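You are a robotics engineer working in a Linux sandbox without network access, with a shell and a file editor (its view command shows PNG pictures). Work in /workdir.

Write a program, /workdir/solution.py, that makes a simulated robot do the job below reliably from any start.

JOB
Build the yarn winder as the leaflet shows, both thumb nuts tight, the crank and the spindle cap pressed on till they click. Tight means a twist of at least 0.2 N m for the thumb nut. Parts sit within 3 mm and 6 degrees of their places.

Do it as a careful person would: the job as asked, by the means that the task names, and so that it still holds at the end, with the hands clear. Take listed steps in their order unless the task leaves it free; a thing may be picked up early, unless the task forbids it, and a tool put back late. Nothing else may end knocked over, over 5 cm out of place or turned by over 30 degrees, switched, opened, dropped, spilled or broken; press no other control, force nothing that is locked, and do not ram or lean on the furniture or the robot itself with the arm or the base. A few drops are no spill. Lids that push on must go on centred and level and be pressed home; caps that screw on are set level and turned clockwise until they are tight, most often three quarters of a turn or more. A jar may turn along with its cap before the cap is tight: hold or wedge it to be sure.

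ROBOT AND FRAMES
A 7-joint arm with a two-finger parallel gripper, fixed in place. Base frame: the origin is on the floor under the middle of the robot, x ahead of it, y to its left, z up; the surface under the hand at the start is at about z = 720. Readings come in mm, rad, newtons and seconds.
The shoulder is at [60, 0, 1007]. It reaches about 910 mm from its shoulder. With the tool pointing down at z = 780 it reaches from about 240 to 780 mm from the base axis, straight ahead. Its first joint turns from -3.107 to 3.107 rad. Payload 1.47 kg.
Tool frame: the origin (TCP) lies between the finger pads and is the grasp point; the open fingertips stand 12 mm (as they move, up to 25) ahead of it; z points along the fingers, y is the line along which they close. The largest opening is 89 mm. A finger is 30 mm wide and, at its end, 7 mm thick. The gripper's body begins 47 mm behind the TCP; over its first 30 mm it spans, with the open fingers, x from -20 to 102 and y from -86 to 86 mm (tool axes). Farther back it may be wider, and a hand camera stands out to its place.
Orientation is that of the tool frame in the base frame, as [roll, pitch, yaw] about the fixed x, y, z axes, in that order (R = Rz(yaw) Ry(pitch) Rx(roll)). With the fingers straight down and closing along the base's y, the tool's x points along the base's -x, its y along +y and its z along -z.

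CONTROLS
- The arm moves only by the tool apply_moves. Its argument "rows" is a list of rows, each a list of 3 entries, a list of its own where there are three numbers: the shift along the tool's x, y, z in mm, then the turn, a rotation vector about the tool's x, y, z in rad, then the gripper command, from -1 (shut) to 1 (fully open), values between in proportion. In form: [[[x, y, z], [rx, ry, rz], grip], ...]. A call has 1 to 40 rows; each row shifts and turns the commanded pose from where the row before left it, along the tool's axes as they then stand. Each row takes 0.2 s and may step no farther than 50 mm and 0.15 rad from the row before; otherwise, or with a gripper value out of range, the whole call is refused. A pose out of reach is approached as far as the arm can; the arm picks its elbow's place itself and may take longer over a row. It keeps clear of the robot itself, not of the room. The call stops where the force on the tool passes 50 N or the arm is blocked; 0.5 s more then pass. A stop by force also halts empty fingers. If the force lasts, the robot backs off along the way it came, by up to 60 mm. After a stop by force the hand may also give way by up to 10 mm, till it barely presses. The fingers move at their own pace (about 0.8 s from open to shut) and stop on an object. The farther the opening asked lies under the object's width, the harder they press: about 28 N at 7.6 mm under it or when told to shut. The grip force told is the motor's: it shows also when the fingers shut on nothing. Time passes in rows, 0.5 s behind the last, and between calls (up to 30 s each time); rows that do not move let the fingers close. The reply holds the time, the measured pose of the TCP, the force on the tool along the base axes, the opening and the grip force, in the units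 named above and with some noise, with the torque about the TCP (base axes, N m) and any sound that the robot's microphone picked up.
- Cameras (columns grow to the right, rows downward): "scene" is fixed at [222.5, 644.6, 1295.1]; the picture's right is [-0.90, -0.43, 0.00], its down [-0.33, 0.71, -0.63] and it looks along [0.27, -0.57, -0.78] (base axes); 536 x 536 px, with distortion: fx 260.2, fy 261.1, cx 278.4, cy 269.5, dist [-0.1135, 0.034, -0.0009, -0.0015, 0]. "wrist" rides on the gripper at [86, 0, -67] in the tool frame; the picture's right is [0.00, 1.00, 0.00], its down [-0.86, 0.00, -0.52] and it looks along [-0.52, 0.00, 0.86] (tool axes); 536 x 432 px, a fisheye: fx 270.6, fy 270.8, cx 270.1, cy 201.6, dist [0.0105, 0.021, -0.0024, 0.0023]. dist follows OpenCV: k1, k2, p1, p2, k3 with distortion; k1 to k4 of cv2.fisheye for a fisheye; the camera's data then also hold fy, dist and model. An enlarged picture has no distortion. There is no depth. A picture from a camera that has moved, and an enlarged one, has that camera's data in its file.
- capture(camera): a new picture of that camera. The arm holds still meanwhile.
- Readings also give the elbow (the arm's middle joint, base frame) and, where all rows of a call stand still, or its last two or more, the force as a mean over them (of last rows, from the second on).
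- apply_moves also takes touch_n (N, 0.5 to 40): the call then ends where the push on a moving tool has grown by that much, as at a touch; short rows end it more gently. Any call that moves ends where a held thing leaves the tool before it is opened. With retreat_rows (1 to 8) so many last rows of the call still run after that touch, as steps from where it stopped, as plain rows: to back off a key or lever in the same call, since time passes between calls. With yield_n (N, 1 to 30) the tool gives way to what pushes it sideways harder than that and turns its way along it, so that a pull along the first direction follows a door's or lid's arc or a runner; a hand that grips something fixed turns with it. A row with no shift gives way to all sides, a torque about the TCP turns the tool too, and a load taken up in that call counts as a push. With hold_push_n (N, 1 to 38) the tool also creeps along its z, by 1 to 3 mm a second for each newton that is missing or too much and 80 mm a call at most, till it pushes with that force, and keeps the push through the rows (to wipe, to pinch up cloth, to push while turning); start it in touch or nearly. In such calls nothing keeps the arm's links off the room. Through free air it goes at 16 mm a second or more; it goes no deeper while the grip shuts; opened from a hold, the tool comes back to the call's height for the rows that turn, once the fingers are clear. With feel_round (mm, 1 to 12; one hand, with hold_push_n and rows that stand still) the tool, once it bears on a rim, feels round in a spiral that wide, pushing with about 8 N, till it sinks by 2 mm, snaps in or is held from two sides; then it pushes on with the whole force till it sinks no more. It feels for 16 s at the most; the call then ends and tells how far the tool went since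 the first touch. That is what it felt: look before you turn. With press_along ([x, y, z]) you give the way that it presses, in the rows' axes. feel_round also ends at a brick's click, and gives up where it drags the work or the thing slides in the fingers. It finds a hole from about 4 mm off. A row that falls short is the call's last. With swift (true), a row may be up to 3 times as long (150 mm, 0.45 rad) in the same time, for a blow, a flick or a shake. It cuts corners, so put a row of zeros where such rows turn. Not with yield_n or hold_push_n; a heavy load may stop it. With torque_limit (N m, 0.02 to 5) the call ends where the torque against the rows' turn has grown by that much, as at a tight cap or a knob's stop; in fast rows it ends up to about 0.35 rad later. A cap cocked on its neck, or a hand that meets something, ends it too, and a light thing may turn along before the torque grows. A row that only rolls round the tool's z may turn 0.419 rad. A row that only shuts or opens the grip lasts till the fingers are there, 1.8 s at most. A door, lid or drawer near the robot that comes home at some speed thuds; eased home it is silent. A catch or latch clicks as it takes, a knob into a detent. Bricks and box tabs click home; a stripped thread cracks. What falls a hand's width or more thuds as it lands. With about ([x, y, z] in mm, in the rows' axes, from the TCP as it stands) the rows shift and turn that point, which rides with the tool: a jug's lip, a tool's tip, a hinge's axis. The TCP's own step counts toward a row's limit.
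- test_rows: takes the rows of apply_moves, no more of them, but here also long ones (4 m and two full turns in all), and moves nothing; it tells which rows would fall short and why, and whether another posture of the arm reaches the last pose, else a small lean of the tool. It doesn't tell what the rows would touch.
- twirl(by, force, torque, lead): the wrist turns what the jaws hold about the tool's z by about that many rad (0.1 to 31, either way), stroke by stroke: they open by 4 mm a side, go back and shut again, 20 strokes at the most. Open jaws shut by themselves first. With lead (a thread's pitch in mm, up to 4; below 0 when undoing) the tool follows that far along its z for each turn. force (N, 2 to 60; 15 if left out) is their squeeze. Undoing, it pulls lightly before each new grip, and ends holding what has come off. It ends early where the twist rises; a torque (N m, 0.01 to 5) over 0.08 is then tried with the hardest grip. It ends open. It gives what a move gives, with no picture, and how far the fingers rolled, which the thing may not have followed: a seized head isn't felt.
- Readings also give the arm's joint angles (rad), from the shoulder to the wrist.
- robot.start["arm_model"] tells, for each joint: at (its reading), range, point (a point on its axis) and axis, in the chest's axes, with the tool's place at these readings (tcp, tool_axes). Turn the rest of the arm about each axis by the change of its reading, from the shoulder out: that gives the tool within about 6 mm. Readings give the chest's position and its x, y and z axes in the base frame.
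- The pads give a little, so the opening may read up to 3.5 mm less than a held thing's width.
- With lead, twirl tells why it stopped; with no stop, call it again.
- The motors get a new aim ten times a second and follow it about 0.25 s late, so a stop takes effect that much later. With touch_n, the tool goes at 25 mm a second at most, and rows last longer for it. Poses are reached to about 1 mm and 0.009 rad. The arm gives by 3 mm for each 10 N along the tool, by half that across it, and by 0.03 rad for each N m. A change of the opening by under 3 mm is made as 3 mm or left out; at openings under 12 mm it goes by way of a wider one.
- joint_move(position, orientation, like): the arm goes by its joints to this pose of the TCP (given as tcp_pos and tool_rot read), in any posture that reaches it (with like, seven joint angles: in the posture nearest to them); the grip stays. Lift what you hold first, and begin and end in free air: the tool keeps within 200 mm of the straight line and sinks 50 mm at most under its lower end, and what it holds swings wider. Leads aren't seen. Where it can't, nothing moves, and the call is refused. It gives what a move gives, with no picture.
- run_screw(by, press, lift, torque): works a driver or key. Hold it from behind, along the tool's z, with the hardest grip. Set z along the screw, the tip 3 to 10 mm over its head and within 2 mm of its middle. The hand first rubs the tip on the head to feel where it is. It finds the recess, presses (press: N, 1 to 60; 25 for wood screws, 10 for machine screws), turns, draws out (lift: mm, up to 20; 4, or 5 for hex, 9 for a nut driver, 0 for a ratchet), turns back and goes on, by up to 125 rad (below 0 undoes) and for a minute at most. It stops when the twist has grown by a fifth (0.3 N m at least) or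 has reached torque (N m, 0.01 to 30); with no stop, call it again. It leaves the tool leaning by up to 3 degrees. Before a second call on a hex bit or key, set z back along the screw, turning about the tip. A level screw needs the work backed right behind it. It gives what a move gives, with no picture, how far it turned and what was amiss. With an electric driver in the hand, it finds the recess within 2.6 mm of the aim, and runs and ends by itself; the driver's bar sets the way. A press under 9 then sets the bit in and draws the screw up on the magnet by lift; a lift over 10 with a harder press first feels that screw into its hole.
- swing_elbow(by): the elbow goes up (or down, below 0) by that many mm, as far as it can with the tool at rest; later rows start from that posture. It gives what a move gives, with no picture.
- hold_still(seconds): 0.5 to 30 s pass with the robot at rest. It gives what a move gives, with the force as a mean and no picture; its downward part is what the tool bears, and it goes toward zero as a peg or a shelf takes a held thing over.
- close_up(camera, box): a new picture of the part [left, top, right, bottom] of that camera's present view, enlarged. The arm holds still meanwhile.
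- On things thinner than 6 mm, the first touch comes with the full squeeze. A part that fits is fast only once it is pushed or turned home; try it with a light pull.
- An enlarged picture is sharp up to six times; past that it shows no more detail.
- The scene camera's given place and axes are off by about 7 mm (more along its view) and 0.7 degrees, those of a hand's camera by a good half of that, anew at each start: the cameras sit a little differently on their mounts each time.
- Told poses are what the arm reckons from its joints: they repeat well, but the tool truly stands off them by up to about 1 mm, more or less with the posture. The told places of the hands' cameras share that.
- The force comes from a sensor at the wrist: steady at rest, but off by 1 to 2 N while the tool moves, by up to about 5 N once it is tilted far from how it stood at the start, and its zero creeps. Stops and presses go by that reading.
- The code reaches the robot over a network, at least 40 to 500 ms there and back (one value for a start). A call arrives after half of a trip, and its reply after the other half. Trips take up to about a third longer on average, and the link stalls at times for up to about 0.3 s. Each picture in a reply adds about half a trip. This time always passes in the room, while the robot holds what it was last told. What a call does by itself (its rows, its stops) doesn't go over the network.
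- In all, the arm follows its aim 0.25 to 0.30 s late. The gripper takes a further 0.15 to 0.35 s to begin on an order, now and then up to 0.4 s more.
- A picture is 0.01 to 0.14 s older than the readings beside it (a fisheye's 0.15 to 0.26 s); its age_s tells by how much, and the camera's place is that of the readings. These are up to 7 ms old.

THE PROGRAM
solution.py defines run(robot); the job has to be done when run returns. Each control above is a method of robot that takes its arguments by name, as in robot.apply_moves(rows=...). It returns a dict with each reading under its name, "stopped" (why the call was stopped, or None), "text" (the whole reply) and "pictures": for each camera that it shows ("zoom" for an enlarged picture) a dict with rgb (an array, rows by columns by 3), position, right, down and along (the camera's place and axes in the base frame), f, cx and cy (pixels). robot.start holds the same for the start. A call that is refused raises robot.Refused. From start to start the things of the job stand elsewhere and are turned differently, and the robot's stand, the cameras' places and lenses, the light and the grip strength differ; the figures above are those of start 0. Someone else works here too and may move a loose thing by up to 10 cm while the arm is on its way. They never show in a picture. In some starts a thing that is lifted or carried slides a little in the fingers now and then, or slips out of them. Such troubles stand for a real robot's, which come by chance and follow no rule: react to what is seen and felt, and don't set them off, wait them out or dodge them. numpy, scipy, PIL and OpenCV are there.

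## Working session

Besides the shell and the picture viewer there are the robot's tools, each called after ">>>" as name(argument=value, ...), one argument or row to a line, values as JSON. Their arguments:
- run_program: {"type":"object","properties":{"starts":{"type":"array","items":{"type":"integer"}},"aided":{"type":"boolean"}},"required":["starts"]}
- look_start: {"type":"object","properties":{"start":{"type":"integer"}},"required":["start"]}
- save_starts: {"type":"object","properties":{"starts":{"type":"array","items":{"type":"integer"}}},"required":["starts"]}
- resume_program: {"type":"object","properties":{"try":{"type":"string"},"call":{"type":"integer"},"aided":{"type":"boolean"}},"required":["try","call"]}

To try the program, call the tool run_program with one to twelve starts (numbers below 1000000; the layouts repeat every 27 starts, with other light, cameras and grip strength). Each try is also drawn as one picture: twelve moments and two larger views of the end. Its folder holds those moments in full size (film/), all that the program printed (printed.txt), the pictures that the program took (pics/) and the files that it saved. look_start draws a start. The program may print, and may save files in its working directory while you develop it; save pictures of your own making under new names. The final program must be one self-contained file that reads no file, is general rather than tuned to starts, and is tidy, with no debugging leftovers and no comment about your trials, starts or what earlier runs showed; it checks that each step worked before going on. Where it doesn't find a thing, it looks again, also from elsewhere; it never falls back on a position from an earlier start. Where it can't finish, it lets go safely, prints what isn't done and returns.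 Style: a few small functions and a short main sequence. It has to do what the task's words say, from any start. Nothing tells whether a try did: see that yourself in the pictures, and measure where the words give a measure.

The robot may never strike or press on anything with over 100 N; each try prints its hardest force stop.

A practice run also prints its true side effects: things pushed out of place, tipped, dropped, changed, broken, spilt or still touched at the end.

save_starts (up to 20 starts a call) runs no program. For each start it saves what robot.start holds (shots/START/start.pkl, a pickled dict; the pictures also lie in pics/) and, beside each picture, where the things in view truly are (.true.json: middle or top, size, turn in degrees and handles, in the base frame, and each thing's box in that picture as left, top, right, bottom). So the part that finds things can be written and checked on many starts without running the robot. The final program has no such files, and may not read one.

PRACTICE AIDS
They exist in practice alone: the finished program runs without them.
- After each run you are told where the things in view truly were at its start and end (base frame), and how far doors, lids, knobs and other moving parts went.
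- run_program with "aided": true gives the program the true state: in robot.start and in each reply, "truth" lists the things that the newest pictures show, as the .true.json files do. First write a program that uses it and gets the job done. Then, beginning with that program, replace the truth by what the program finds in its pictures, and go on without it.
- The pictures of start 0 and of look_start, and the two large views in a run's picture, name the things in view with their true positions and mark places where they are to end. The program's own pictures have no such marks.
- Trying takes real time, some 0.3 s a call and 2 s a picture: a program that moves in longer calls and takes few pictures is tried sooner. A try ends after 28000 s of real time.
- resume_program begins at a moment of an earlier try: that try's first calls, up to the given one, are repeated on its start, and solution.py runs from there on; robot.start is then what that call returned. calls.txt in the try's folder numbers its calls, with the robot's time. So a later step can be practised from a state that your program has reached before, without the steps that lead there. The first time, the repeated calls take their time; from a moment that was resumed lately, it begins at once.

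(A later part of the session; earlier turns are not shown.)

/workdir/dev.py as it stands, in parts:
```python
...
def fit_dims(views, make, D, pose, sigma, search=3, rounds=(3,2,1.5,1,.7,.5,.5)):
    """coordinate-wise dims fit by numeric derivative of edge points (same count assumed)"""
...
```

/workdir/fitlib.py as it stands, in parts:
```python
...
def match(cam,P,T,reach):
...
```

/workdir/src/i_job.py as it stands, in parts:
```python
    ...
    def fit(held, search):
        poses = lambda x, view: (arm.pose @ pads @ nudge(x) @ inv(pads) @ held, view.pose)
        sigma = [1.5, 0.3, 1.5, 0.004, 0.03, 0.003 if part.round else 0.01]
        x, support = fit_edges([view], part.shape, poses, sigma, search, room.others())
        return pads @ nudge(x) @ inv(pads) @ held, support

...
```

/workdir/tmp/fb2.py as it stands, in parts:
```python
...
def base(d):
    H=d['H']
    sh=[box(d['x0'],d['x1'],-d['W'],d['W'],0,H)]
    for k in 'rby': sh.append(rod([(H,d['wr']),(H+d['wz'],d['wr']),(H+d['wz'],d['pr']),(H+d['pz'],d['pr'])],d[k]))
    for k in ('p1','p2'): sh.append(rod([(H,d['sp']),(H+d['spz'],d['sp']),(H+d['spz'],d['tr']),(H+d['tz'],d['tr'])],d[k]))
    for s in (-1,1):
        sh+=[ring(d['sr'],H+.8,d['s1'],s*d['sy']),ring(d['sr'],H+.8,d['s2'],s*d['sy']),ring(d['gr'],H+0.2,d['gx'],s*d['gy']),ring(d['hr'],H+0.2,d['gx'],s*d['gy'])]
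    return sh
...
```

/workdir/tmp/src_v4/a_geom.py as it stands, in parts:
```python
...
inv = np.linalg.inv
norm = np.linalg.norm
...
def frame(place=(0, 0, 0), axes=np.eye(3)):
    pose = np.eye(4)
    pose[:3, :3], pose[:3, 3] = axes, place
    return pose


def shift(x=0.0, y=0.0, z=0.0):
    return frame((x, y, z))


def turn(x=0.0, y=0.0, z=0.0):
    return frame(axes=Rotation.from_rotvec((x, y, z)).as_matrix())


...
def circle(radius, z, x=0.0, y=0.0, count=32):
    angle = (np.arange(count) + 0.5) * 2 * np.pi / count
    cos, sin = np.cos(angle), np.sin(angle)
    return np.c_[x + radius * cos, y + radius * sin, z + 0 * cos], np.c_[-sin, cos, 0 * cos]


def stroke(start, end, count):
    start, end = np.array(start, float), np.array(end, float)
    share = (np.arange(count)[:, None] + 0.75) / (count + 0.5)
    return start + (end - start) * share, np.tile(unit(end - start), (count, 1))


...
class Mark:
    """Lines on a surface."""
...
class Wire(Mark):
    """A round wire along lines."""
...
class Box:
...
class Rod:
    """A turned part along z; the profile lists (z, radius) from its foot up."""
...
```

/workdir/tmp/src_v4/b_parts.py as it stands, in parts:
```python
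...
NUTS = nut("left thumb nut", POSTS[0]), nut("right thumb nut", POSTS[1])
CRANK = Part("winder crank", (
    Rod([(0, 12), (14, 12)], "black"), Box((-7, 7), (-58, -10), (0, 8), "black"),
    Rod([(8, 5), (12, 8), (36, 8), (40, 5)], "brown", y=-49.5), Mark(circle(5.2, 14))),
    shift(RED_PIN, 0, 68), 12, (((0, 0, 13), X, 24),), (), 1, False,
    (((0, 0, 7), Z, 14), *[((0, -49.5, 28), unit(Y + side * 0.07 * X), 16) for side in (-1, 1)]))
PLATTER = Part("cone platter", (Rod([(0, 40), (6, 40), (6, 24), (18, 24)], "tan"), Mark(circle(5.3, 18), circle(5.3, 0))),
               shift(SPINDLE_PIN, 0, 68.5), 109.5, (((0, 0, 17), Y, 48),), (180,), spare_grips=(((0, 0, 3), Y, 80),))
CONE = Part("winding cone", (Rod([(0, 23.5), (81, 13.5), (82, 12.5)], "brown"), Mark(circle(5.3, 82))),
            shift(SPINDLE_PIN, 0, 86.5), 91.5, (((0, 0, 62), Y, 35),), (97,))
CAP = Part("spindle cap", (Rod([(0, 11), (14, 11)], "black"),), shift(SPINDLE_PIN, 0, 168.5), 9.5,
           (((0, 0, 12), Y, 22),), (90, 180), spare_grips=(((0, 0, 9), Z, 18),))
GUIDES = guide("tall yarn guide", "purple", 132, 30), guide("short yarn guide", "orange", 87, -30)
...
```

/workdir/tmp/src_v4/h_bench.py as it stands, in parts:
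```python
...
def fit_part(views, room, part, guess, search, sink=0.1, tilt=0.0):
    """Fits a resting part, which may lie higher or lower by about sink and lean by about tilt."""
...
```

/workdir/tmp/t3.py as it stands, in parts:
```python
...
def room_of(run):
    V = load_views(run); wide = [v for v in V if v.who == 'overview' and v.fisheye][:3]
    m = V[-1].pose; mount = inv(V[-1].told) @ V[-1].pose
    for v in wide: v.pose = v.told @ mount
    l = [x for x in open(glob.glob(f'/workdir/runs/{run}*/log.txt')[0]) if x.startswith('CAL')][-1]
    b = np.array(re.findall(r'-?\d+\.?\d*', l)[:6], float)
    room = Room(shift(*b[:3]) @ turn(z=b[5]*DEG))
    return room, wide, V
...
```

View /workdir/tmp/a.png

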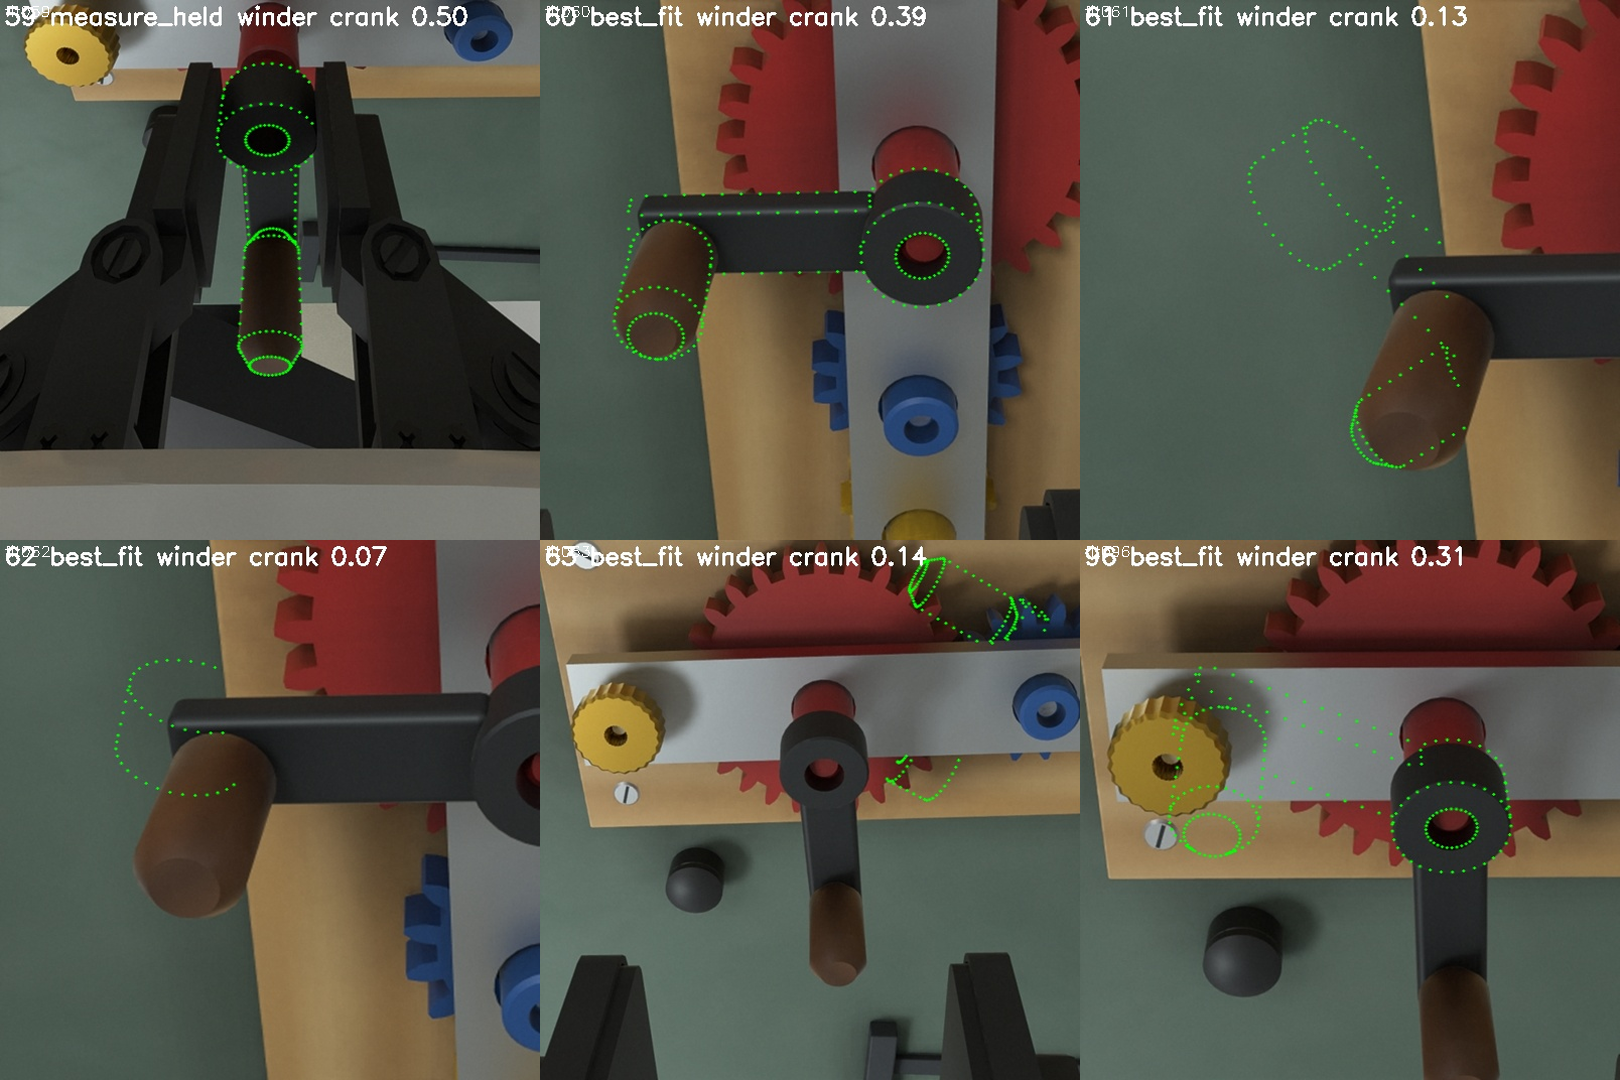

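```bash
cd /workdir && cat > tmp/t5.py <<'EOF'
exec(open('/workdir/tmp/t3.py').read().split("if __name__")[0])
def fits_of(run):
    """list of (call number, who, part name, support, pos) for logged fits"""
    out = []; call = 0
    for l in open(glob.glob(f'/workdir/runs/{run}*/log.txt')[0]):
        m = re.match(r'  #(\d+)', l)
        if m: call = int(m.group(1))
        m = re.match(r'  fit(\d+) (\w+) (.*?) \[.*sup ([\d.]+) \[(.*)\]', l)
        if m: out.append((call, m.group(2), m.group(3), float(m.group(4)), np.array(m.group(5).split(), float)))
    return out
def seated(run, part):
    room, wide, V = room_of(run); res = []
    seat = room.base @ part.seat
    for call, who, name, sup, pos in fits_of(run):
        if who == 'best_fit' and name == part.name and norm(pos - seat[:3, 3]) < 3.5 and sup > .3:
            vs = [v for v in V if v.call <= call + 2 and v.who == 'close_look'][-2:]
            res = [(vs, frame(pos, seat[:3, :3]))]
    return room, res
if __name__ == '__main__':
    which = sys.argv[1]
    M = {'crank': (CRANK, lambda D: (Rod([(0, D['R']), (D['H'], D['R'])]), Box((-D['w'], D['w']), (-D['L'], -10), (D['z0'], D['t'])),
        Rod([(8, D['k0']), (D['k1'], D['r']), (D['k2'], D['r']), (D['k3'], D['rt'])], y=-D['y']), Mark(circle(D['b'], D['H']))),
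        dict(R=12, H=14, w=7, L=56, z0=0, t=8, k0=5, k1=12, r=8, k2=36, k3=40, rt=5, y=49.5, b=5.2), [1,1,1,.01,.01,.05]),
     'cap': (CAP, lambda D: (Rod([(0, D['R']), (D['H'], D['R'])]),), dict(R=11, H=14), [1,1,1,0,0,0]),
     'nut': (NUTS[0], lambda D: (Rod([(0, 8), (6, 8), (D['z0'], D['R']), (D['z1'], D['R']), (14, D['r'])]), Mark(circle(D['b'], 14))), dict(z0=6.1, R=12.8, z1=13.3, r=12.1, b=3.2), [1,1,1,0,0,0]),
     'platter': (PLATTER, lambda D: (Rod([(0, D['R']), (D['t'], D['R']), (D['t']+.01, D['r']), (D['H'], D['r'])]), Mark(circle(D['b'], D['H']))), dict(R=40, t=6, r=24, H=18, b=5.3), [1,1,.1,0,0,0]),
    }
    part, make, D, sig = M[which]; R = []
    for run in ['022_start1', '022_start2', '023_start5', '023_start6', '023_start7', '023_start8', '023_start9']:
        room, res = seated(run, part)
        for vs, pose in res:
            if which == 'platter': pose[2, 3] = room.base[2, 3] + 68.5
            d, P = fit_dims(vs, make, D, pose, sig); R.append(list(d.values())); print(run, d, (inv(room.base @ part.seat) @ P)[:3, 3])
    print(dict(zip(D, np.median(R, 0).round(2).tolist())))
EOF
for p in crank cap nut platter; do python3 tmp/t5.py $p 2>&1 | tail -8 | cut -c1-260; done
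```

```text
022_start1 {'R': 11.89, 'H': 13.46, 'w': 7.87, 'L': 57.18, 'z0': 0.95, 't': 6.17, 'k0': 5.0, 'k1': 11.3, 'r': 7.92, 'k2': 35.55, 'k3': 39.51, 'rt': 4.99, 'y': 48.95, 'b': 5.26} [0.04 0.13 0.71]
022_start2 {'R': 11.98, 'H': 13.41, 'w': 7.08, 'L': 57.86, 'z0': -0.66, 't': 8.02, 'k0': 5.0, 'k1': 11.57, 'r': 8.01, 'k2': 35.51, 'k3': 39.84, 'rt': 5.06, 'y': 49.14, 'b': 5.33} [ 0.37  0.1  -0.06]
023_start5 {'R': 11.94, 'H': 12.93, 'w': 7.02, 'L': 57.84, 'z0': -0.65, 't': 8.03, 'k0': 5.0, 'k1': 11.35, 'r': 7.97, 'k2': 35.42, 'k3': 39.75, 'rt': 5.11, 'y': 48.99, 'b': 5.27} [-0.14  0.01  0.59]
023_start6 {'R': 11.93, 'H': 12.93, 'w': 7.06, 'L': 57.49, 'z0': -0.48, 't': 8.1, 'k0': 5.0, 'k1': 11.42, 'r': 7.95, 'k2': 34.43, 'k3': 39.57, 'rt': 5.02, 'y': 48.87, 'b': 5.27} [-0.02 -0.24  0.76]
023_start7 {'R': 11.9, 'H': 13.51, 'w': 6.75, 'L': 57.71, 'z0': -1.14, 't': 8.23, 'k0': 5.0, 'k1': 11.41, 'r': 7.94, 'k2': 35.6, 'k3': 39.63, 'rt': 5.01, 'y': 49.01, 'b': 5.27} [-0.17  0.35  0.15]
023_start8 {'R': 11.92, 'H': 12.89, 'w': 7.1, 'L': 57.56, 'z0': -0.4, 't': 8.18, 'k0': 5.0, 'k1': 11.45, 'r': 7.97, 'k2': 34.41, 'k3': 39.53, 'rt': 5.07, 'y': 48.93, 'b': 5.26} [-0.16  0.09  1.12]
023_start9 {'R': 11.9, 'H': 13.21, 'w': 7.78, 'L': 56.73, 'z0': 0.82, 't': 9.67, 'k0': 5.0, 'k1': 11.08, 'r': 7.91, 'k2': 35.44, 'k3': 39.32, 'rt': 5.05, 'y': 49.08, 'b': 5.23} [0.18 0.04 0.43]
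{'R': 11.92, 'H': 13.21, 'w': 7.08, 'L': 57.56, 'z0': -0.48, 't': 8.1, 'k0': 5.0, 'k1': 11.41, 'r': 7.95, 'k2': 35.44, 'k3': 39.57, 'rt': 5.05, 'y': 48.99, 'b': 5.27}
022_start1 {'R': 10.99, 'H': 13.4} [-0.08 -0.1   1.01]
022_start2 {'R': 11.03, 'H': 13.51} [ 0.01 -0.15  0.37]
023_start5 {'R': 10.99, 'H': 13.46} [-0.   -0.41  0.99]
023_start6 {'R': 11.02, 'H': 13.44} [-0.06  0.15  0.54]
023_start7 {'R': 10.98, 'H': 13.47} [-0.13 -0.36  1.42]
023_start8 {'R': 10.99, 'H': 13.4} [-0.1  -0.21  1.16]
023_start9 {'R': 10.96, 'H': 13.51} [-0.11  0.04  0.9 ]
{'R': 10.99, 'H': 13.46}
022_start1 {'z0': 6.35, 'R': 13.14, 'z1': 12.97, 'r': 12.84, 'b': 3.31} [ 0.06 -0.04  0.22]
022_start2 {'z0': 6.02, 'R': 13.23, 'z1': 13.02, 'r': 12.91, 'b': 3.35} [ 0.32 -0.47 -0.9 ]
023_start5 {'z0': 6.22, 'R': 13.16, 'z1': 13.01, 'r': 12.95, 'b': 3.33} [ 0.03 -0.02 -0.28]
023_start6 {'z0': 5.7, 'R': 13.01, 'z1': 12.74, 'r': 12.13, 'b': 3.36} [-0.09 -0.02 -0.54]
023_start7 {'z0': 6.43, 'R': 13.17, 'z1': 12.84, 'r': 12.2, 'b': 3.28} [-0.1   0.04 -0.46]
023_start8 {'z0': 6.12, 'R': 13.09, 'z1': 12.96, 'r': 12.07, 'b': 3.31} [ 0.03 -0.02  0.01]
023_start9 {'z0': 6.19, 'R': 13.06, 'z1': 12.88, 'r': 12.12, 'b': 3.24} [-0.06 -0.12 -0.58]
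{'z0': 6.19, 'R': 13.14, 'z1': 12.96, 'r': 12.2, 'b': 3.31}
022_start1 {'R': 39.61, 't': 4.86, 'r': 23.8, 'H': 17.44, 'b': 5.09} [ 0.07  0.06 -0.09]
022_start2 {'R': 40.13, 't': 3.12, 'r': 24.07, 'H': 16.18, 'b': 5.11} [ 0.32 -0.23 -0.23]
023_start5 {'R': 40.02, 't': 3.91, 'r': 23.98, 'H': 16.89, 'b': 5.13} [ 0.04  0.08 -0.08]
023_start6 {'R': 39.86, 't': 4.0, 'r': 23.89, 'H': 16.91, 'b': 5.29} [ 0.27 -0.02 -0.06]
023_start7 {'R': 39.81, 't': 4.06, 'r': 23.91, 'H': 17.26, 'b': 5.2} [-0.37  0.22 -0.02]
023_start8 {'R': 39.28, 't': 5.23, 'r': 23.94, 'H': 17.36, 'b': 5.34} [-0.42  0.32 -0.15]
023_start9 {'R': 40.02, 't': 3.3, 'r': 23.94, 'H': 16.38, 'b': 5.13} [ 0.1  -0.18 -0.15]
{'R': 39.86, 't': 4.0, 'r': 23.94, 'H': 16.91, 'b': 5.13}
```

```bash
cd /workdir && cat > tmp/t6.py <<'EOF'
exec(open('/workdir/tmp/t5.py').read().split("if __name__")[0])
RUNS = ['022_start1', '022_start2', '023_start4', '023_start5', '023_start6', '023_start7', '023_start8', '023_start9']
def on_table(run, part):
    room, wide, V = room_of(run); F = fits_of(run); res = []
    for i, (call, who, name, sup, pos) in enumerate(F):
        if who == 'still_there' and name == part.name and F[i-1][1] == 'still_there' and F[i-2][1] == 'best_fit' and abs(pos[2] - 720 - 8 * (part in GUIDES)) < 1:
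            vs = [v for v in V if v.call <= call + 2 and v.who == 'close_look'][-3:]
            P = shift(*pos[:2], room.base[2, 3] - .3 * 0 + 8 * (part in GUIDES))
            if part.turns <= 2: P = max((fit_part(vs, room, part, P @ turn(z=a), 2) for a in np.arange(0, 6.28 / part.turns, .2)), key=lambda f: f[1])[0]; P[2, 3] = room.base[2, 3] + 8 * (part in GUIDES)
            res.append((vs, P))
    return room, res
def eye(D):
    p, t = circle(D['e'], 0, count=24); return p[:, ::-1] + (0, 0, D['E']), t[:, ::-1]
G = lambda D: (Rod([(24.01-8, D['R']), (D['h1'], D['R']), (D['h2'], D['r'])]), Wire(D['s'], stroke((0, 0, 49), (0, 0, D['E'] - 10), 24)), Wire(D['w'], eye(D)))
M = {'crank': (CRANK, lambda D: (Rod([(D['h0'], D['R']), (D['H'], D['R'])]), Box((-D['w'], D['w']), (-D['L'], -10), (D['z0'], D['t'])),
        Rod([(8, 5), (D['k1'], D['r']), (D['k2'], D['r']), (D['k3'], D['rt'])], y=-D['y']), Mark(circle(D['b'], D['H']))),
        dict(h0=0, R=12, H=14, w=7, L=57, z0=0, t=8, k1=12, r=8, k2=36, k3=40, rt=5, y=49, b=5.2), [1,1,.05,0,0,.05]),
     'cap': (CAP, lambda D: (Rod([(D['z0'], D['R']), (D['H'], D['R'])]),), dict(z0=0, R=11, H=14), [1,1,.05,0,0,0]),
     'nut': (NUTS[0], lambda D: (Rod([(0, 8), (6, 8), (D['z0'], D['R']), (D['z1'], D['R']), (D['H'], D['r'])]), Mark(circle(D['b'], D['H']))), dict(z0=6.1, R=13, z1=13, r=12.1, H=14, b=3.2), [1,1,.05,0,0,0]),
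     'platter': (PLATTER, lambda D: (Rod([(D['z0'], D['R']), (D['t'], D['R']), (D['t']+.01, D['r']), (D['H'], D['r'])]), Mark(circle(D['b'], D['H']))), dict(z0=0, R=40, t=5, r=24, H=18, b=5.3), [1,1,.05,0,0,0]),
     'cone': (CONE, lambda D: (Rod([(D['z0'], D['R']), (D['h'], D['r']), (D['H'], D['r2'])]), Mark(circle(D['b'], D['H']))), dict(z0=0, R=23.5, h=81, r=13.5, H=82, r2=12.5, b=5.3), [1,1,.05,0,0,0]),
     'short': (GUIDES[1], G, dict(R=8, h1=46, h2=48, r=6, s=1.75, e=7.5, w=2.5, E=77), [1,1,.05,.01,.01,.05]),
     'tall': (GUIDES[0], G, dict(R=8, h1=46, h2=48, r=6, s=1.75, e=7.5, w=2.5, E=122), [1,1,.05,.01,.01,.05]),
}
for which in sys.argv[1:]:
    part, make, D, sig = M[which]; R = []
    for run in RUNS:
        room, res = on_table(run, part)
        for vs, pose in res:
            try: d, P = fit_dims(vs, make, D, pose, sig); R.append(list(d.values()))
            except Exception as e: print(run, 'fail', e)
    print(which, len(R), {k: '%.2f(%.2f)' % (m, s) for k, m, s in zip(D, np.median(R, 0), np.std(R, 0))})
EOF
python3 tmp/t6.py cap nut platter cone & python3 tmp/t6.py crank short tall; wait
```

```text
Traceback (most recent call last):
  File "/workdir/tmp/t6.py", line 1, in <module>
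    exec(open('/workdir/tmp/t5.py').read().split("if __name__")[0])
    ~~~~^^^^^^^^^^^^^^^^^^^^^^^^^^^^^^^^^^^^^^^^^^^^^^^^^^^^^^^^^^^
  File "<string>", line 1
    exec(open('/workdir/tmp/t3.py').read().split("
                                                 ^
SyntaxError: unterminated string literal (detected at line 1)
Traceback (most recent call last):
  File "/workdir/tmp/t6.py", line 1, in <module>
    exec(open('/workdir/tmp/t5.py').read().split("if __name__")[0])
    ~~~~^^^^^^^^^^^^^^^^^^^^^^^^^^^^^^^^^^^^^^^^^^^^^^^^^^^^^^^^^^^
  File "<string>", line 1
    exec(open('/workdir/tmp/t3.py').read().split("
                                                 ^
SyntaxError: unterminated string literal (detected at line 1)
```

```bash
cd /workdir && grep -nE "leant|#63[2-9] " runs/023_start5/log.txt | grep -v " test " | sed -E "s/ apply / /; s/ T \[[^]]*\]//" | cut -c1-420; grep "PLAN cone platter" runs/023_start5/log.txt
```

```text
579:  #633 take<put_on 1  t1232 (360.5 216.1 756.4 h-45.0 l39.7) F [-0.2, 1.0, 0.6] w 48.1   
580:  #634 approach<put_on 1  t1232 (360.0 216.0 776.6 h-45.0 l39.7) F [-0.5, 0.8, -0.2] w 48.1   ('q', [0.9, 0.2, 0.1, 2.5, -1.0, 0.9, 2.6], 1283)
581:  #635 approach<put_on 24  t1239 (408.2 359.7 955.0 h98.9 l39.7) F [-0.5, 1.4, 0.3] w 48.1 stopped in row 23: the arm was blocked; the commanded pose is now the measured one {'the forearm leant on something, up to 25 N': '', 'stops so far': 1, 'stopped in row 23': 'the arm was blocked; the commanded pose is now the measured one'} ('q', [2.2, -1.2, -1.4, 2.3, -0.8, 0.8, -0.5], 1133)
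582:  #636 raise_elbow<approach swing 0 {'by': 167.85392590178822} t1241 (409.0 359.0 954.7 h98.7 l39.8) F [-0.4, 1.8, 0.0] w 48.1  {'the forearm leant on something, up to 14 N': '', 'stops so far': 1} ('q', [2.0, -0.2, -1.3, 2.3, 0.7, 0.7, -1.6], 1298)
585:  #639 approach<hover 4  t1244 (417.1 379.8 954.2 h119.8 l38.2) F [-0.4, 1.7, 0.4] w 48.1  {'stops so far': 1} ('q', [2.6, -0.4, -1.9, 2.0, 0.4, 0.9, -1.7], 1271)
PLAN cone platter ('16.5', 48, '(360.5 216.1 755.8 h-45.0 l40.0)', '(415.8 380.3 824.8 h120.0 l40.0)')
```

```bash
cd /workdir && sed -i '1s/.*/exec(open("\/workdir\/tmp\/t5.py").read().split("\\nif __name__")[0])/' tmp/t6.py && (python3 tmp/t6.py cap nut platter cone & python3 tmp/t6.py crank short tall; wait)
```

```text
cap 7 {'z0': '0.31(0.18)', 'R': '10.97(0.02)', 'H': '14.00(0.12)'}
nut 8 {'z0': '6.00(0.18)', 'R': '13.02(0.10)', 'z1': '12.86(0.17)', 'r': '12.05(0.28)', 'H': '14.09(0.19)', 'b': '3.31(0.02)'}
platter 7 {'z0': '0.40(0.29)', 'R': '39.87(0.07)', 't': '4.72(0.29)', 'r': '23.87(0.19)', 'H': '18.42(0.24)', 'b': '5.25(0.05)'}
cone 7 {'z0': '0.67(0.30)', 'R': '23.40(0.05)', 'h': '80.93(0.23)', 'r': '13.45(0.11)', 'H': '82.20(0.19)', 'r2': '12.46(0.04)', 'b': '5.37(0.05)'}
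crank 8 {'h0': '0.39(0.40)', 'R': '11.86(0.14)', 'H': '14.03(0.19)', 'w': '6.88(0.40)', 'L': '57.00(0.07)', 'z0': '0.00(0.22)', 't': '7.99(0.52)', 'k1': '12.00(0.05)', 'r': '8.22(0.20)', 'k2': '36.15(0.45)', 'k3': '39.98(0.20)', 'rt': '4.96(0.26)', 'y': '48.92(0.35)', 'b': '5.28(0.02)'}
short 7 {'R': '8.03(0.02)', 'h1': '45.99(0.12)', 'h2': '47.95(0.09)', 'r': '5.98(0.02)', 's': '1.81(0.26)', 'e': '7.81(0.34)', 'w': '2.19(0.10)', 'E': '76.08(0.32)'}
tall 7 {'R': '8.03(0.02)', 'h1': '46.04(0.38)', 'h2': '49.25(0.27)', 'r': '6.36(0.13)', 's': '1.78(0.04)', 'e': '7.71(0.21)', 'w': '2.24(0.04)', 'E': '121.31(0.31)'}
```

```bash
cd /workdir && grep -B1 "swing 0" runs/02[0-3]*/log.txt | grep -v "^--" | sed -E "s/runs.//; s/.log.txt//; s/ F \[.*w [0-9.]+//; s/\{'stops so far[^}]*\}//; s/apply//; s/('by': [0-9]+)\.[0-9]+/\1/" | cut -c1-190
```

```text
022_start1-  #581 approach<put_on  16  t1219 (554.6 379.9 955.1 h105.3 l40.2)   ('q', [-0.5, 1.1, 1.4, 1.7, -0.5, 0.9, -1.0], 1143)
022_start1:  #582 raise_elbow<approach swing 0 {'by': 104} t1220 (554.5 380.7 955.1 h105.2 l40.2)   ('q', [-0.1, 0.5, 0.6, 1.7, 0.5, 0.9, -1.6], 1242)
022_start2-  #526 approach<set_down  27  t1093 (261.5 482.6 781.8 h49.1 l-39.9)   ('q', [0.6, 1.3, 1.0, 1.0, -0.6, 1.9, 0.6], 1064)
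022_start2:  #527 raise_elbow<approach swing 0 {'by': 50} t1094 (261.9 482.7 782.0 h48.9 l-39.9)   ('q', [0.9, 1.1, 0.4, 1.0, -0.1, 1.7, 0.4], 1107)
022_start2-  #614 approach<put_on  22  t1238 (477.3 388.9 954.2 h-30.2 l39.8)   ('q', [-1.1, -1.0, 1.7, 1.8, 0.3, 0.9, 1.2], 1170)
022_start2:  #615 raise_elbow<approach swing 0 {'by': 96} t1240 (477.8 389.0 955.3 h-30.1 l39.6)   ('q', [-1.5, -0.4, 2.4, 1.8, -0.5, 1.0, 1.7], 1262)
023_start5-  #635 approach<put_on  24  t1239 (408.2 359.7 955.0 h98.9 l39.7)': 'the arm was blocked; the commanded pose is now the measured one'} ('q', [2.2, -1.2, -1.4, 2.3, -0.8, 0.8, -0.5
023_start5:  #636 raise_elbow<approach swing 0 {'by': 167} t1241 (409.0 359.0 954.7 h98.7 l39.8)  {'the forearm leant on something, up to 14 N': '', 'stops so far': 1} ('q', [2.0, -0.2, -1.3
023_start6-  #557 approach<take  18  t1111 (695.6 266.1 828.0 h-30.3 l40.3)   ('q', [1.4, 1.2, -1.2, 1.6, 0.7, 0.6, 0.8], 1086)
023_start6:  #558 raise_elbow<approach swing 0 {'by': 100} t1113 (695.6 267.2 827.6 h-30.2 l40.1)   ('q', [0.9, 0.8, -0.5, 1.6, -0.6, 0.6, 1.6], 1181)
023_start7-  #592 approach<set_down  23  t1094 (259.2 476.0 777.7 h63.7 l-30.0)   ('q', [0.6, 1.1, 1.0, 1.3, -0.7, 1.6, 0.4], 1116)
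023_start7:  #593 raise_elbow<approach swing 0 {'by': 51} t1095 (259.8 476.7 778.8 h63.7 l-29.8)   ('q', [0.9, 0.9, 0.3, 1.4, -0.2, 1.5, 0.2], 1162)
023_start8-  #643 approach<set_down  23  t1302 (295.1 460.5 778.4 h63.7 l-29.9)   ('q', [0.5, 1.1, 0.9, 1.3, -0.7, 1.6, 0.4], 1119)
023_start8:  #644 raise_elbow<approach swing 0 {'by': 48} t1304 (295.4 461.1 779.0 h64.1 l-29.8)   ('q', [0.9, 0.9, 0.4, 1.4, -0.2, 1.5, 0.1], 1161)
023_start8-  #865 approach<put_on  14  t1696 (567.0 259.7 851.0 h44.7 l0.1)   ('q', [-0.4, 0.8, 1.1, 1.7, -0.8, 1.1, 0.2], 1196)
023_start8:  #866 raise_elbow<approach swing 0 {'by': 51} t1697 (567.3 259.2 851.4 h45.3 l-0.2)   ('q', [0.1, 0.5, 0.5, 1.8, -0.3, 0.9, -0.1], 1241)
023_start9-  #635 approach<put_on  21  t1236 (589.6 274.1 952.7 h90.3 l40.2)   ('q', [-0.8, 1.0, 1.5, 1.8, -0.5, 0.8, -0.9], 1155)
023_start9:  #636 raise_elbow<approach swing 0 {'by': 110} t1238 (589.4 274.5 952.9 h89.7 l39.9)   ('q', [-0.4, 0.4, 0.7, 1.8, 0.5, 0.8, -1.6], 1262)
```

```bash
cd /workdir && ls && wc -l src/*.py
```

```text
__pycache__
brief.py
build.sh
dev.py
fitlib.py
lg.sh
lib0.py
lib1.py
mont.py
pics
runs
shots
show.sh
solution.py
src
start0
tmp
z_dev.py
  217 src/a_geom.py
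   75 src/b_parts.py
  135 src/c_vision.py
  122 src/d_search.py
  164 src/e_arm.py
  141 src/f_room.py
   92 src/g_plan.py
  267 src/h_bench.py
  355 src/i_job.py
 1568 total
```

```bash
cd /workdir && cat src/a_geom.py src/b_parts.py
```

```text
"""Builds the yarn winder of the leaflet.

Lengths are in mm, angles in rad, forces in N; poses are 4 x 4 matrices.
"""
from dataclasses import dataclass
from functools import lru_cache
from itertools import islice, product

import cv2
import numpy as np
from scipy.spatial.transform import Rotation

TABLE = 720.0
SHOULDER = np.array([60.0, 0.0, 1007.0])
OPEN = 88.8
DEG = np.pi / 180
inv = np.linalg.inv
norm = np.linalg.norm


class Trouble(Exception):
    """A step did not go as planned."""


# ---------------------------------------------------------------- poses

def frame(place=(0, 0, 0), axes=np.eye(3)):
    pose = np.eye(4)
    pose[:3, :3], pose[:3, 3] = axes, place
    return pose


def shift(x=0.0, y=0.0, z=0.0):
    return frame((x, y, z))


def turn(x=0.0, y=0.0, z=0.0):
    return frame(axes=Rotation.from_rotvec((x, y, z)).as_matrix())


def nudge(step):
    """The pose made of a shift and a rotation vector."""
    return frame(step[:3], Rotation.from_rotvec(step[3:6]).as_matrix())


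def step_of(pose):
    return np.r_[pose[:3, 3], Rotation.from_matrix(pose[:3, :3]).as_rotvec()]


def carry(pose, points):
    return np.asarray(points) @ pose[:3, :3].T + pose[:3, 3]


def unit(vectors):
    return vectors / (norm(vectors, axis=-1, keepdims=True) + 1e-12)


def wrap(angle, period=2 * np.pi):
    return (angle + period / 2) % period - period / 2


def bearing(place):
    return np.arctan2(place[1] - SHOULDER[1], place[0] - SHOULDER[0])


def yaw(pose):
    return np.arctan2(pose[1, 0], pose[0, 0])


def tool(place, heading, lean=0.0):
    """Fingers down, the camera toward heading; a lean swings the fingers that way."""
    return shift(*place) @ turn(z=heading) @ turn(y=-lean) @ turn(x=np.pi)


def heading_of(pose):
    return np.arctan2(pose[0, 1], -pose[1, 1])


# ---------------------------------------------------------------- shapes
# edges(eye) gives points and tangents of what a camera sees as lines,
# holds(points) tells what is inside, skin(gap) samples the surface.

def spread(low, high, gap):
    return np.linspace(low, high, int(np.ceil(abs(high - low) / gap)) + 1)


def circle(radius, z, x=0.0, y=0.0, count=32):
    angle = (np.arange(count) + 0.5) * 2 * np.pi / count
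    cos, sin = np.cos(angle), np.sin(angle)
    return np.c_[x + radius * cos, y + radius * sin, z + 0 * cos], np.c_[-sin, cos, 0 * cos]


def stroke(start, end, count):
    start, end = np.array(start, float), np.array(end, float)
    share = (np.arange(count)[:, None] + 0.75) / (count + 0.5)
    return start + (end - start) * share, np.tile(unit(end - start), (count, 1))


def joined(lines):
    return tuple(np.vstack(column) for column in zip(*lines))


class Mark:
    """Lines on a surface."""
    colour = None

    def __init__(self, *lines):
        self.points, self.tangents = joined(lines)

    def edges(self, eye):
        return self.points, self.tangents

    def holds(self, points):
        return np.zeros(points.shape[:-1], bool)

    def skin(self, gap):
        return self.points


class Wire(Mark):
    """A round wire along lines."""

    def __init__(self, radius, *lines):
        super().__init__(*lines)
        self.radius = radius

    def edges(self, eye):
        aside = self.radius * unit(np.cross(self.tangents, eye - self.points))
        return joined([(self.points + side * aside, self.tangents) for side in (-1, 1)])

    def skin(self, gap):
        ways = np.vstack([np.eye(3), -np.eye(3)])
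        return (self.points[:, None] + self.radius * ways).reshape(-1, 3)


class Box:
    def __init__(self, xs, ys, zs, colour=None):
        self.low, self.high = np.sort(np.array([xs, ys, zs], float)).T
        self.colour = colour

    def edges(self, eye):
        corners = np.array(list(product(*zip(self.low, self.high))))
        pairs = [(corners[i], corners[i | bit]) for bit in (1, 2, 4) for i in range(8) if not i & bit]
        return joined([stroke(a, b, int(np.clip(norm(b - a) / 4, 3, 30))) for a, b in pairs])

    def holds(self, points):
        return np.all((points > self.low + 0.12) & (points < self.high - 0.12), -1)

    def skin(self, gap):
        axes = [spread(a, b, gap) for a, b in zip(self.low, self.high)]
        points = np.stack(np.meshgrid(*axes), -1).reshape(-1, 3)
        return points[((points == self.low) | (points == self.high)).any(1)]


class Rod:
    """A turned part along z; the profile lists (z, radius) from its foot up."""

    def __init__(self, profile, colour=None, x=0.0, y=0.0):
        self.profile, self.colour, self.x, self.y = np.array(profile, float), colour, x, y

    def edges(self, eye):
        lines = [circle(radius, z, self.x, self.y) for z, radius in self.profile]
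        away = complex(eye[0] - self.x, eye[1] - self.y) + 1e-6
        for (z0, r0), (z1, r1) in zip(self.profile, self.profile[1:]):
            cos = (r0 + (r1 - r0) * (eye[2] - z0) / (z1 - z0)) / abs(away) if z1 - z0 > 2.5 else 1
            for side in (-1, 1) if abs(cos) < 0.9 else ():
                way = np.exp(1j * (np.angle(away) + side * np.arccos(cos)))
                ends = [(self.x + r * way.real, self.y + r * way.imag, z) for z, r in ((z0, r0), (z1, r1))]
                lines.append(stroke(*ends, int(np.clip((z1 - z0) / 3, 5, 20))))
        return joined(lines)

    def holds(self, points):
        radius = np.interp(points[..., 2], *self.profile.T, left=0, right=0)
        within = (points[..., 2] > self.profile[0, 0] + 0.12) & (points[..., 2] < self.profile[-1, 0] - 0.12)
        return within & (np.hypot(points[..., 0] - self.x, points[..., 1] - self.y) < radius - 0.12)

    def skin(self, gap):
        path = np.vstack([[self.profile[0, 0], 0], self.profile, [self.profile[-1, 0], 0]])
        rings = [ring for a, b in zip(path, path[1:]) for ring in np.linspace(a, b, int(norm(b - a) / gap) + 2)]
        return np.vstack([circle(r, z, self.x, self.y, int(6.3 * r / gap) + 4)[0] for z, r in rings])


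def teeth(count):
    """The top outline of a 10 mm thick gear of module 3, with a tooth along x."""
    pitch, lines = 1.5 * count, []
    for k, side in product(range(count), (-1, 1)):
        flank = carry(turn(z=2 * np.pi * k / count), [
            (pitch - 3.5, 2.3 * side, 10), (pitch - 0.3, 2.0 * side, 10),
            (pitch + 0.3, 1.85 * side, 10), (pitch + 2.5, 0.7 * side, 10)])
        lines += [stroke(*flank[:2], 2), stroke(*flank[2:], 2)]
    return Mark(*lines)


@lru_cache(maxsize=None)
def skin(shape, gap):
    return np.vstack([piece.skin(gap) for piece in shape])


# ---------------------------------------------------------------- the hand

def fingertip(width):
    """How far the fingertips stand ahead of the TCP at this opening."""
    return np.sqrt(55 ** 2 - (width / 2 - 8.9) ** 2) - 30


@lru_cache(maxsize=None)
def hand_shape(width, tip):
    half = width / 2
    shape = [Box((-21, 29), (-52, 52), (-75, -47)), Box((-37, 37), (-54, 54), (-181, -75)),
             Box((-57, -33), (-17, 17), (-121, -82)), Box((72, 111), (-13, 13), (-103, -65)),
             Wire(7, stroke((34, 0, -125), (85, 0, -91), 12)), Rod([(-260, 52), (-181, 52)])]
    for side in (-1, 1):
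        knuckle = (0, side * (half + 43), -55 - 0.36 * max(width - 25, 0))
        shape += [Box((-16, 16), (side * half, side * (half + 7)), (tip - 11, tip)),
                  Box((-16, 16), (side * half, side * (half + 13.5)), (tip - 46, tip - 11)),
                  Wire(9, stroke((0, side * (half + 11), tip - 44), knuckle, 10))]
    return tuple(shape)


# ---------------------------------------------------------------- the kit
# Each part stands on z = 0. The base's x runs toward the guides' rings, its y to the back.

X, Y, Z = np.eye(3)
RED_PIN, BLUE_PIN, SPINDLE_PIN, POSTS = -50.0, 16.6, 59.2, (-110.0, 110.0)
BASE = (
    Box((-135, 180), (-56, 56), (0, 22), "tan"),
    *[Rod([(22, 8), (25, 8), (25, 4), (49, 4)], x=x) for x in (RED_PIN, BLUE_PIN, SPINDLE_PIN)],
    *[Rod([(22, 7), (38, 7), (38, 2.9), (54.5, 2.9)], x=x) for x in POSTS],
    *[Rod([(22, 11.8), (22.2, 11.8)], colour, 158, y) for colour, y in (("purple", 30), ("orange", -30))],
    Mark(*[circle(4, 22.8, x, y, 16) for x in (-120, 120) for y in (-42, 42)],
         *[circle(3.7, 22.2, 158, y, 16) for y in (-30, 30)]))
BRIDGE_REST = tuple(Box((x - 7, x + 7), (-26, 26), (0, 18)) for x in (-85, 85))
GUIDE_BLOCK = (Box((-55, 55), (-25, 25), (0, 24), "black"),)


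@dataclass(eq=False)
class Part:
    name: str
    shape: tuple
    seat: np.ndarray            # its pose on the base
    entry: float                # how far over its seat it meets what takes it
    grips: tuple                # (point, line of closing, width)
    tilts: tuple                # the other ways in which it can rest, in degrees from upright
    turns: int = 24             # it fits in so many turns about its axis
    round: bool = True          # no picture tells its turn
    spare_grips: tuple = ()     # good for moving it about, not for fitting it


def gear(name, colour, count, hub, pin, grips, tilt, *marks):
    root = 1.5 * count - 3.75
    shape = (Rod([(0, root), (10, root)], colour), Rod([(10, 9), *hub], colour), teeth(count), *marks)
    return Part(name, shape, shift(pin, 0, 25), 24, grips, (tilt,), count, False)


def nut(name, post):
    shape = (Rod([(0, 8), (6, 8), (6, 12.8), (13.3, 12.8), (14, 12.1)], "brass"),
             Mark(circle(3.2, 14), circle(3.2, 0)))
    return Part(name, shape, shift(post, 0, 46), 9, (((0, 0, 12), Y, 26),), (90, 180), spare_grips=(((0, 0, 7), Z, 14),))


def guide(name, colour, height, y):
    points, tangents = circle(7.5, 0, count=24)
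    eye = points[:, ::-1] + (0, 0, height - 10), tangents[:, ::-1]
    shape = (Rod([(0, 3.5), (16, 3.5)]), Rod([(16, 8), (46, 8), (48, 6)], colour),
             Wire(1.75, stroke((0, 0, 48), (0, 0, height - 20), 24)), Wire(2.5, eye))
    sleeve = [((0, 0, 40), carry(turn(z=angle * DEG), Y), 16) for angle in (0, -20, 20, -40, 40)]
    return Part(name, shape, shift(158, y, 6), 16, (((0, 0, height - 6), X, 5), *sleeve), (90,), 2, False)


RED = gear("red gear", "red", 28, [(42, 9), (43, 8), (43, 5), (54, 5), (55, 4)], RED_PIN, (((0, 0, 36), Y, 18),), 131)
BLUE = gear("blue gear", "blue", 16, [(29, 9), (30, 8)], BLUE_PIN, (((0, 0, 28), Y, 18),), 132, Mark(circle(4.25, 30)))
SPINDLE = gear("spindle gear", "yellow", 12, [(43.5, 9), (43.5, 5), (143.4, 5), (143.4, 3.5), (153, 3.5)],
               SPINDLE_PIN, (((0, 0, 112), Y, 10), ((0, 0, 75), Y, 10), ((0, 0, 36), Y, 18)), 97)
BRIDGE = Part("gear bridge", (
    Box((-125, 125), (-17, 17), (0, 8), "grey"),
    Mark(*[circle(9.6, 8, x) for x in (RED_PIN, BLUE_PIN, SPINDLE_PIN)], *[circle(3.3, 8, x, 0, 16) for x in POSTS])),
    shift(0, 0, 38), 140, (((-15, 0, 7), Y, 34),), (), 1, False)
NUTS = nut("left thumb nut", POSTS[0]), nut("right thumb nut", POSTS[1])
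CRANK = Part("winder crank", (
    Rod([(0, 12), (14, 12)], "black"), Box((-7, 7), (-58, -10), (0, 8), "black"),
    Rod([(8, 5), (12, 8), (36, 8), (40, 5)], "brown", y=-49.5), Mark(circle(5.2, 14))),
    shift(RED_PIN, 0, 68), 12, (((0, 0, 13), X, 24),), (), 1, False,
    (((0, 0, 7), Z, 14), *[((0, -49.5, 28), unit(Y + side * 0.07 * X), 16) for side in (-1, 1)]))
PLATTER = Part("cone platter", (Rod([(0, 40), (6, 40), (6, 24), (18, 24)], "tan"), Mark(circle(5.3, 18), circle(5.3, 0))),
               shift(SPINDLE_PIN, 0, 68.5), 109.5, (((0, 0, 17), Y, 48),), (180,), spare_grips=(((0, 0, 3), Y, 80),))
CONE = Part("winding cone", (Rod([(0, 23.5), (81, 13.5), (82, 12.5)], "brown"), Mark(circle(5.3, 82))),
            shift(SPINDLE_PIN, 0, 86.5), 91.5, (((0, 0, 62), Y, 35),), (97,))
CAP = Part("spindle cap", (Rod([(0, 11), (14, 11)], "black"),), shift(SPINDLE_PIN, 0, 168.5), 9.5,
           (((0, 0, 12), Y, 22),), (90, 180), spare_grips=(((0, 0, 9), Z, 18),))
GUIDES = guide("tall yarn guide", "purple", 132, 30), guide("short yarn guide", "orange", 87, -30)
STEPS = (RED, BLUE, SPINDLE, BRIDGE, *NUTS, CRANK, PLATTER, CONE, CAP, *GUIDES)
GUIDE_SOCKETS = dict(zip(GUIDES, (shift(30, 0, 8), shift(-30, 0, 8))))
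```

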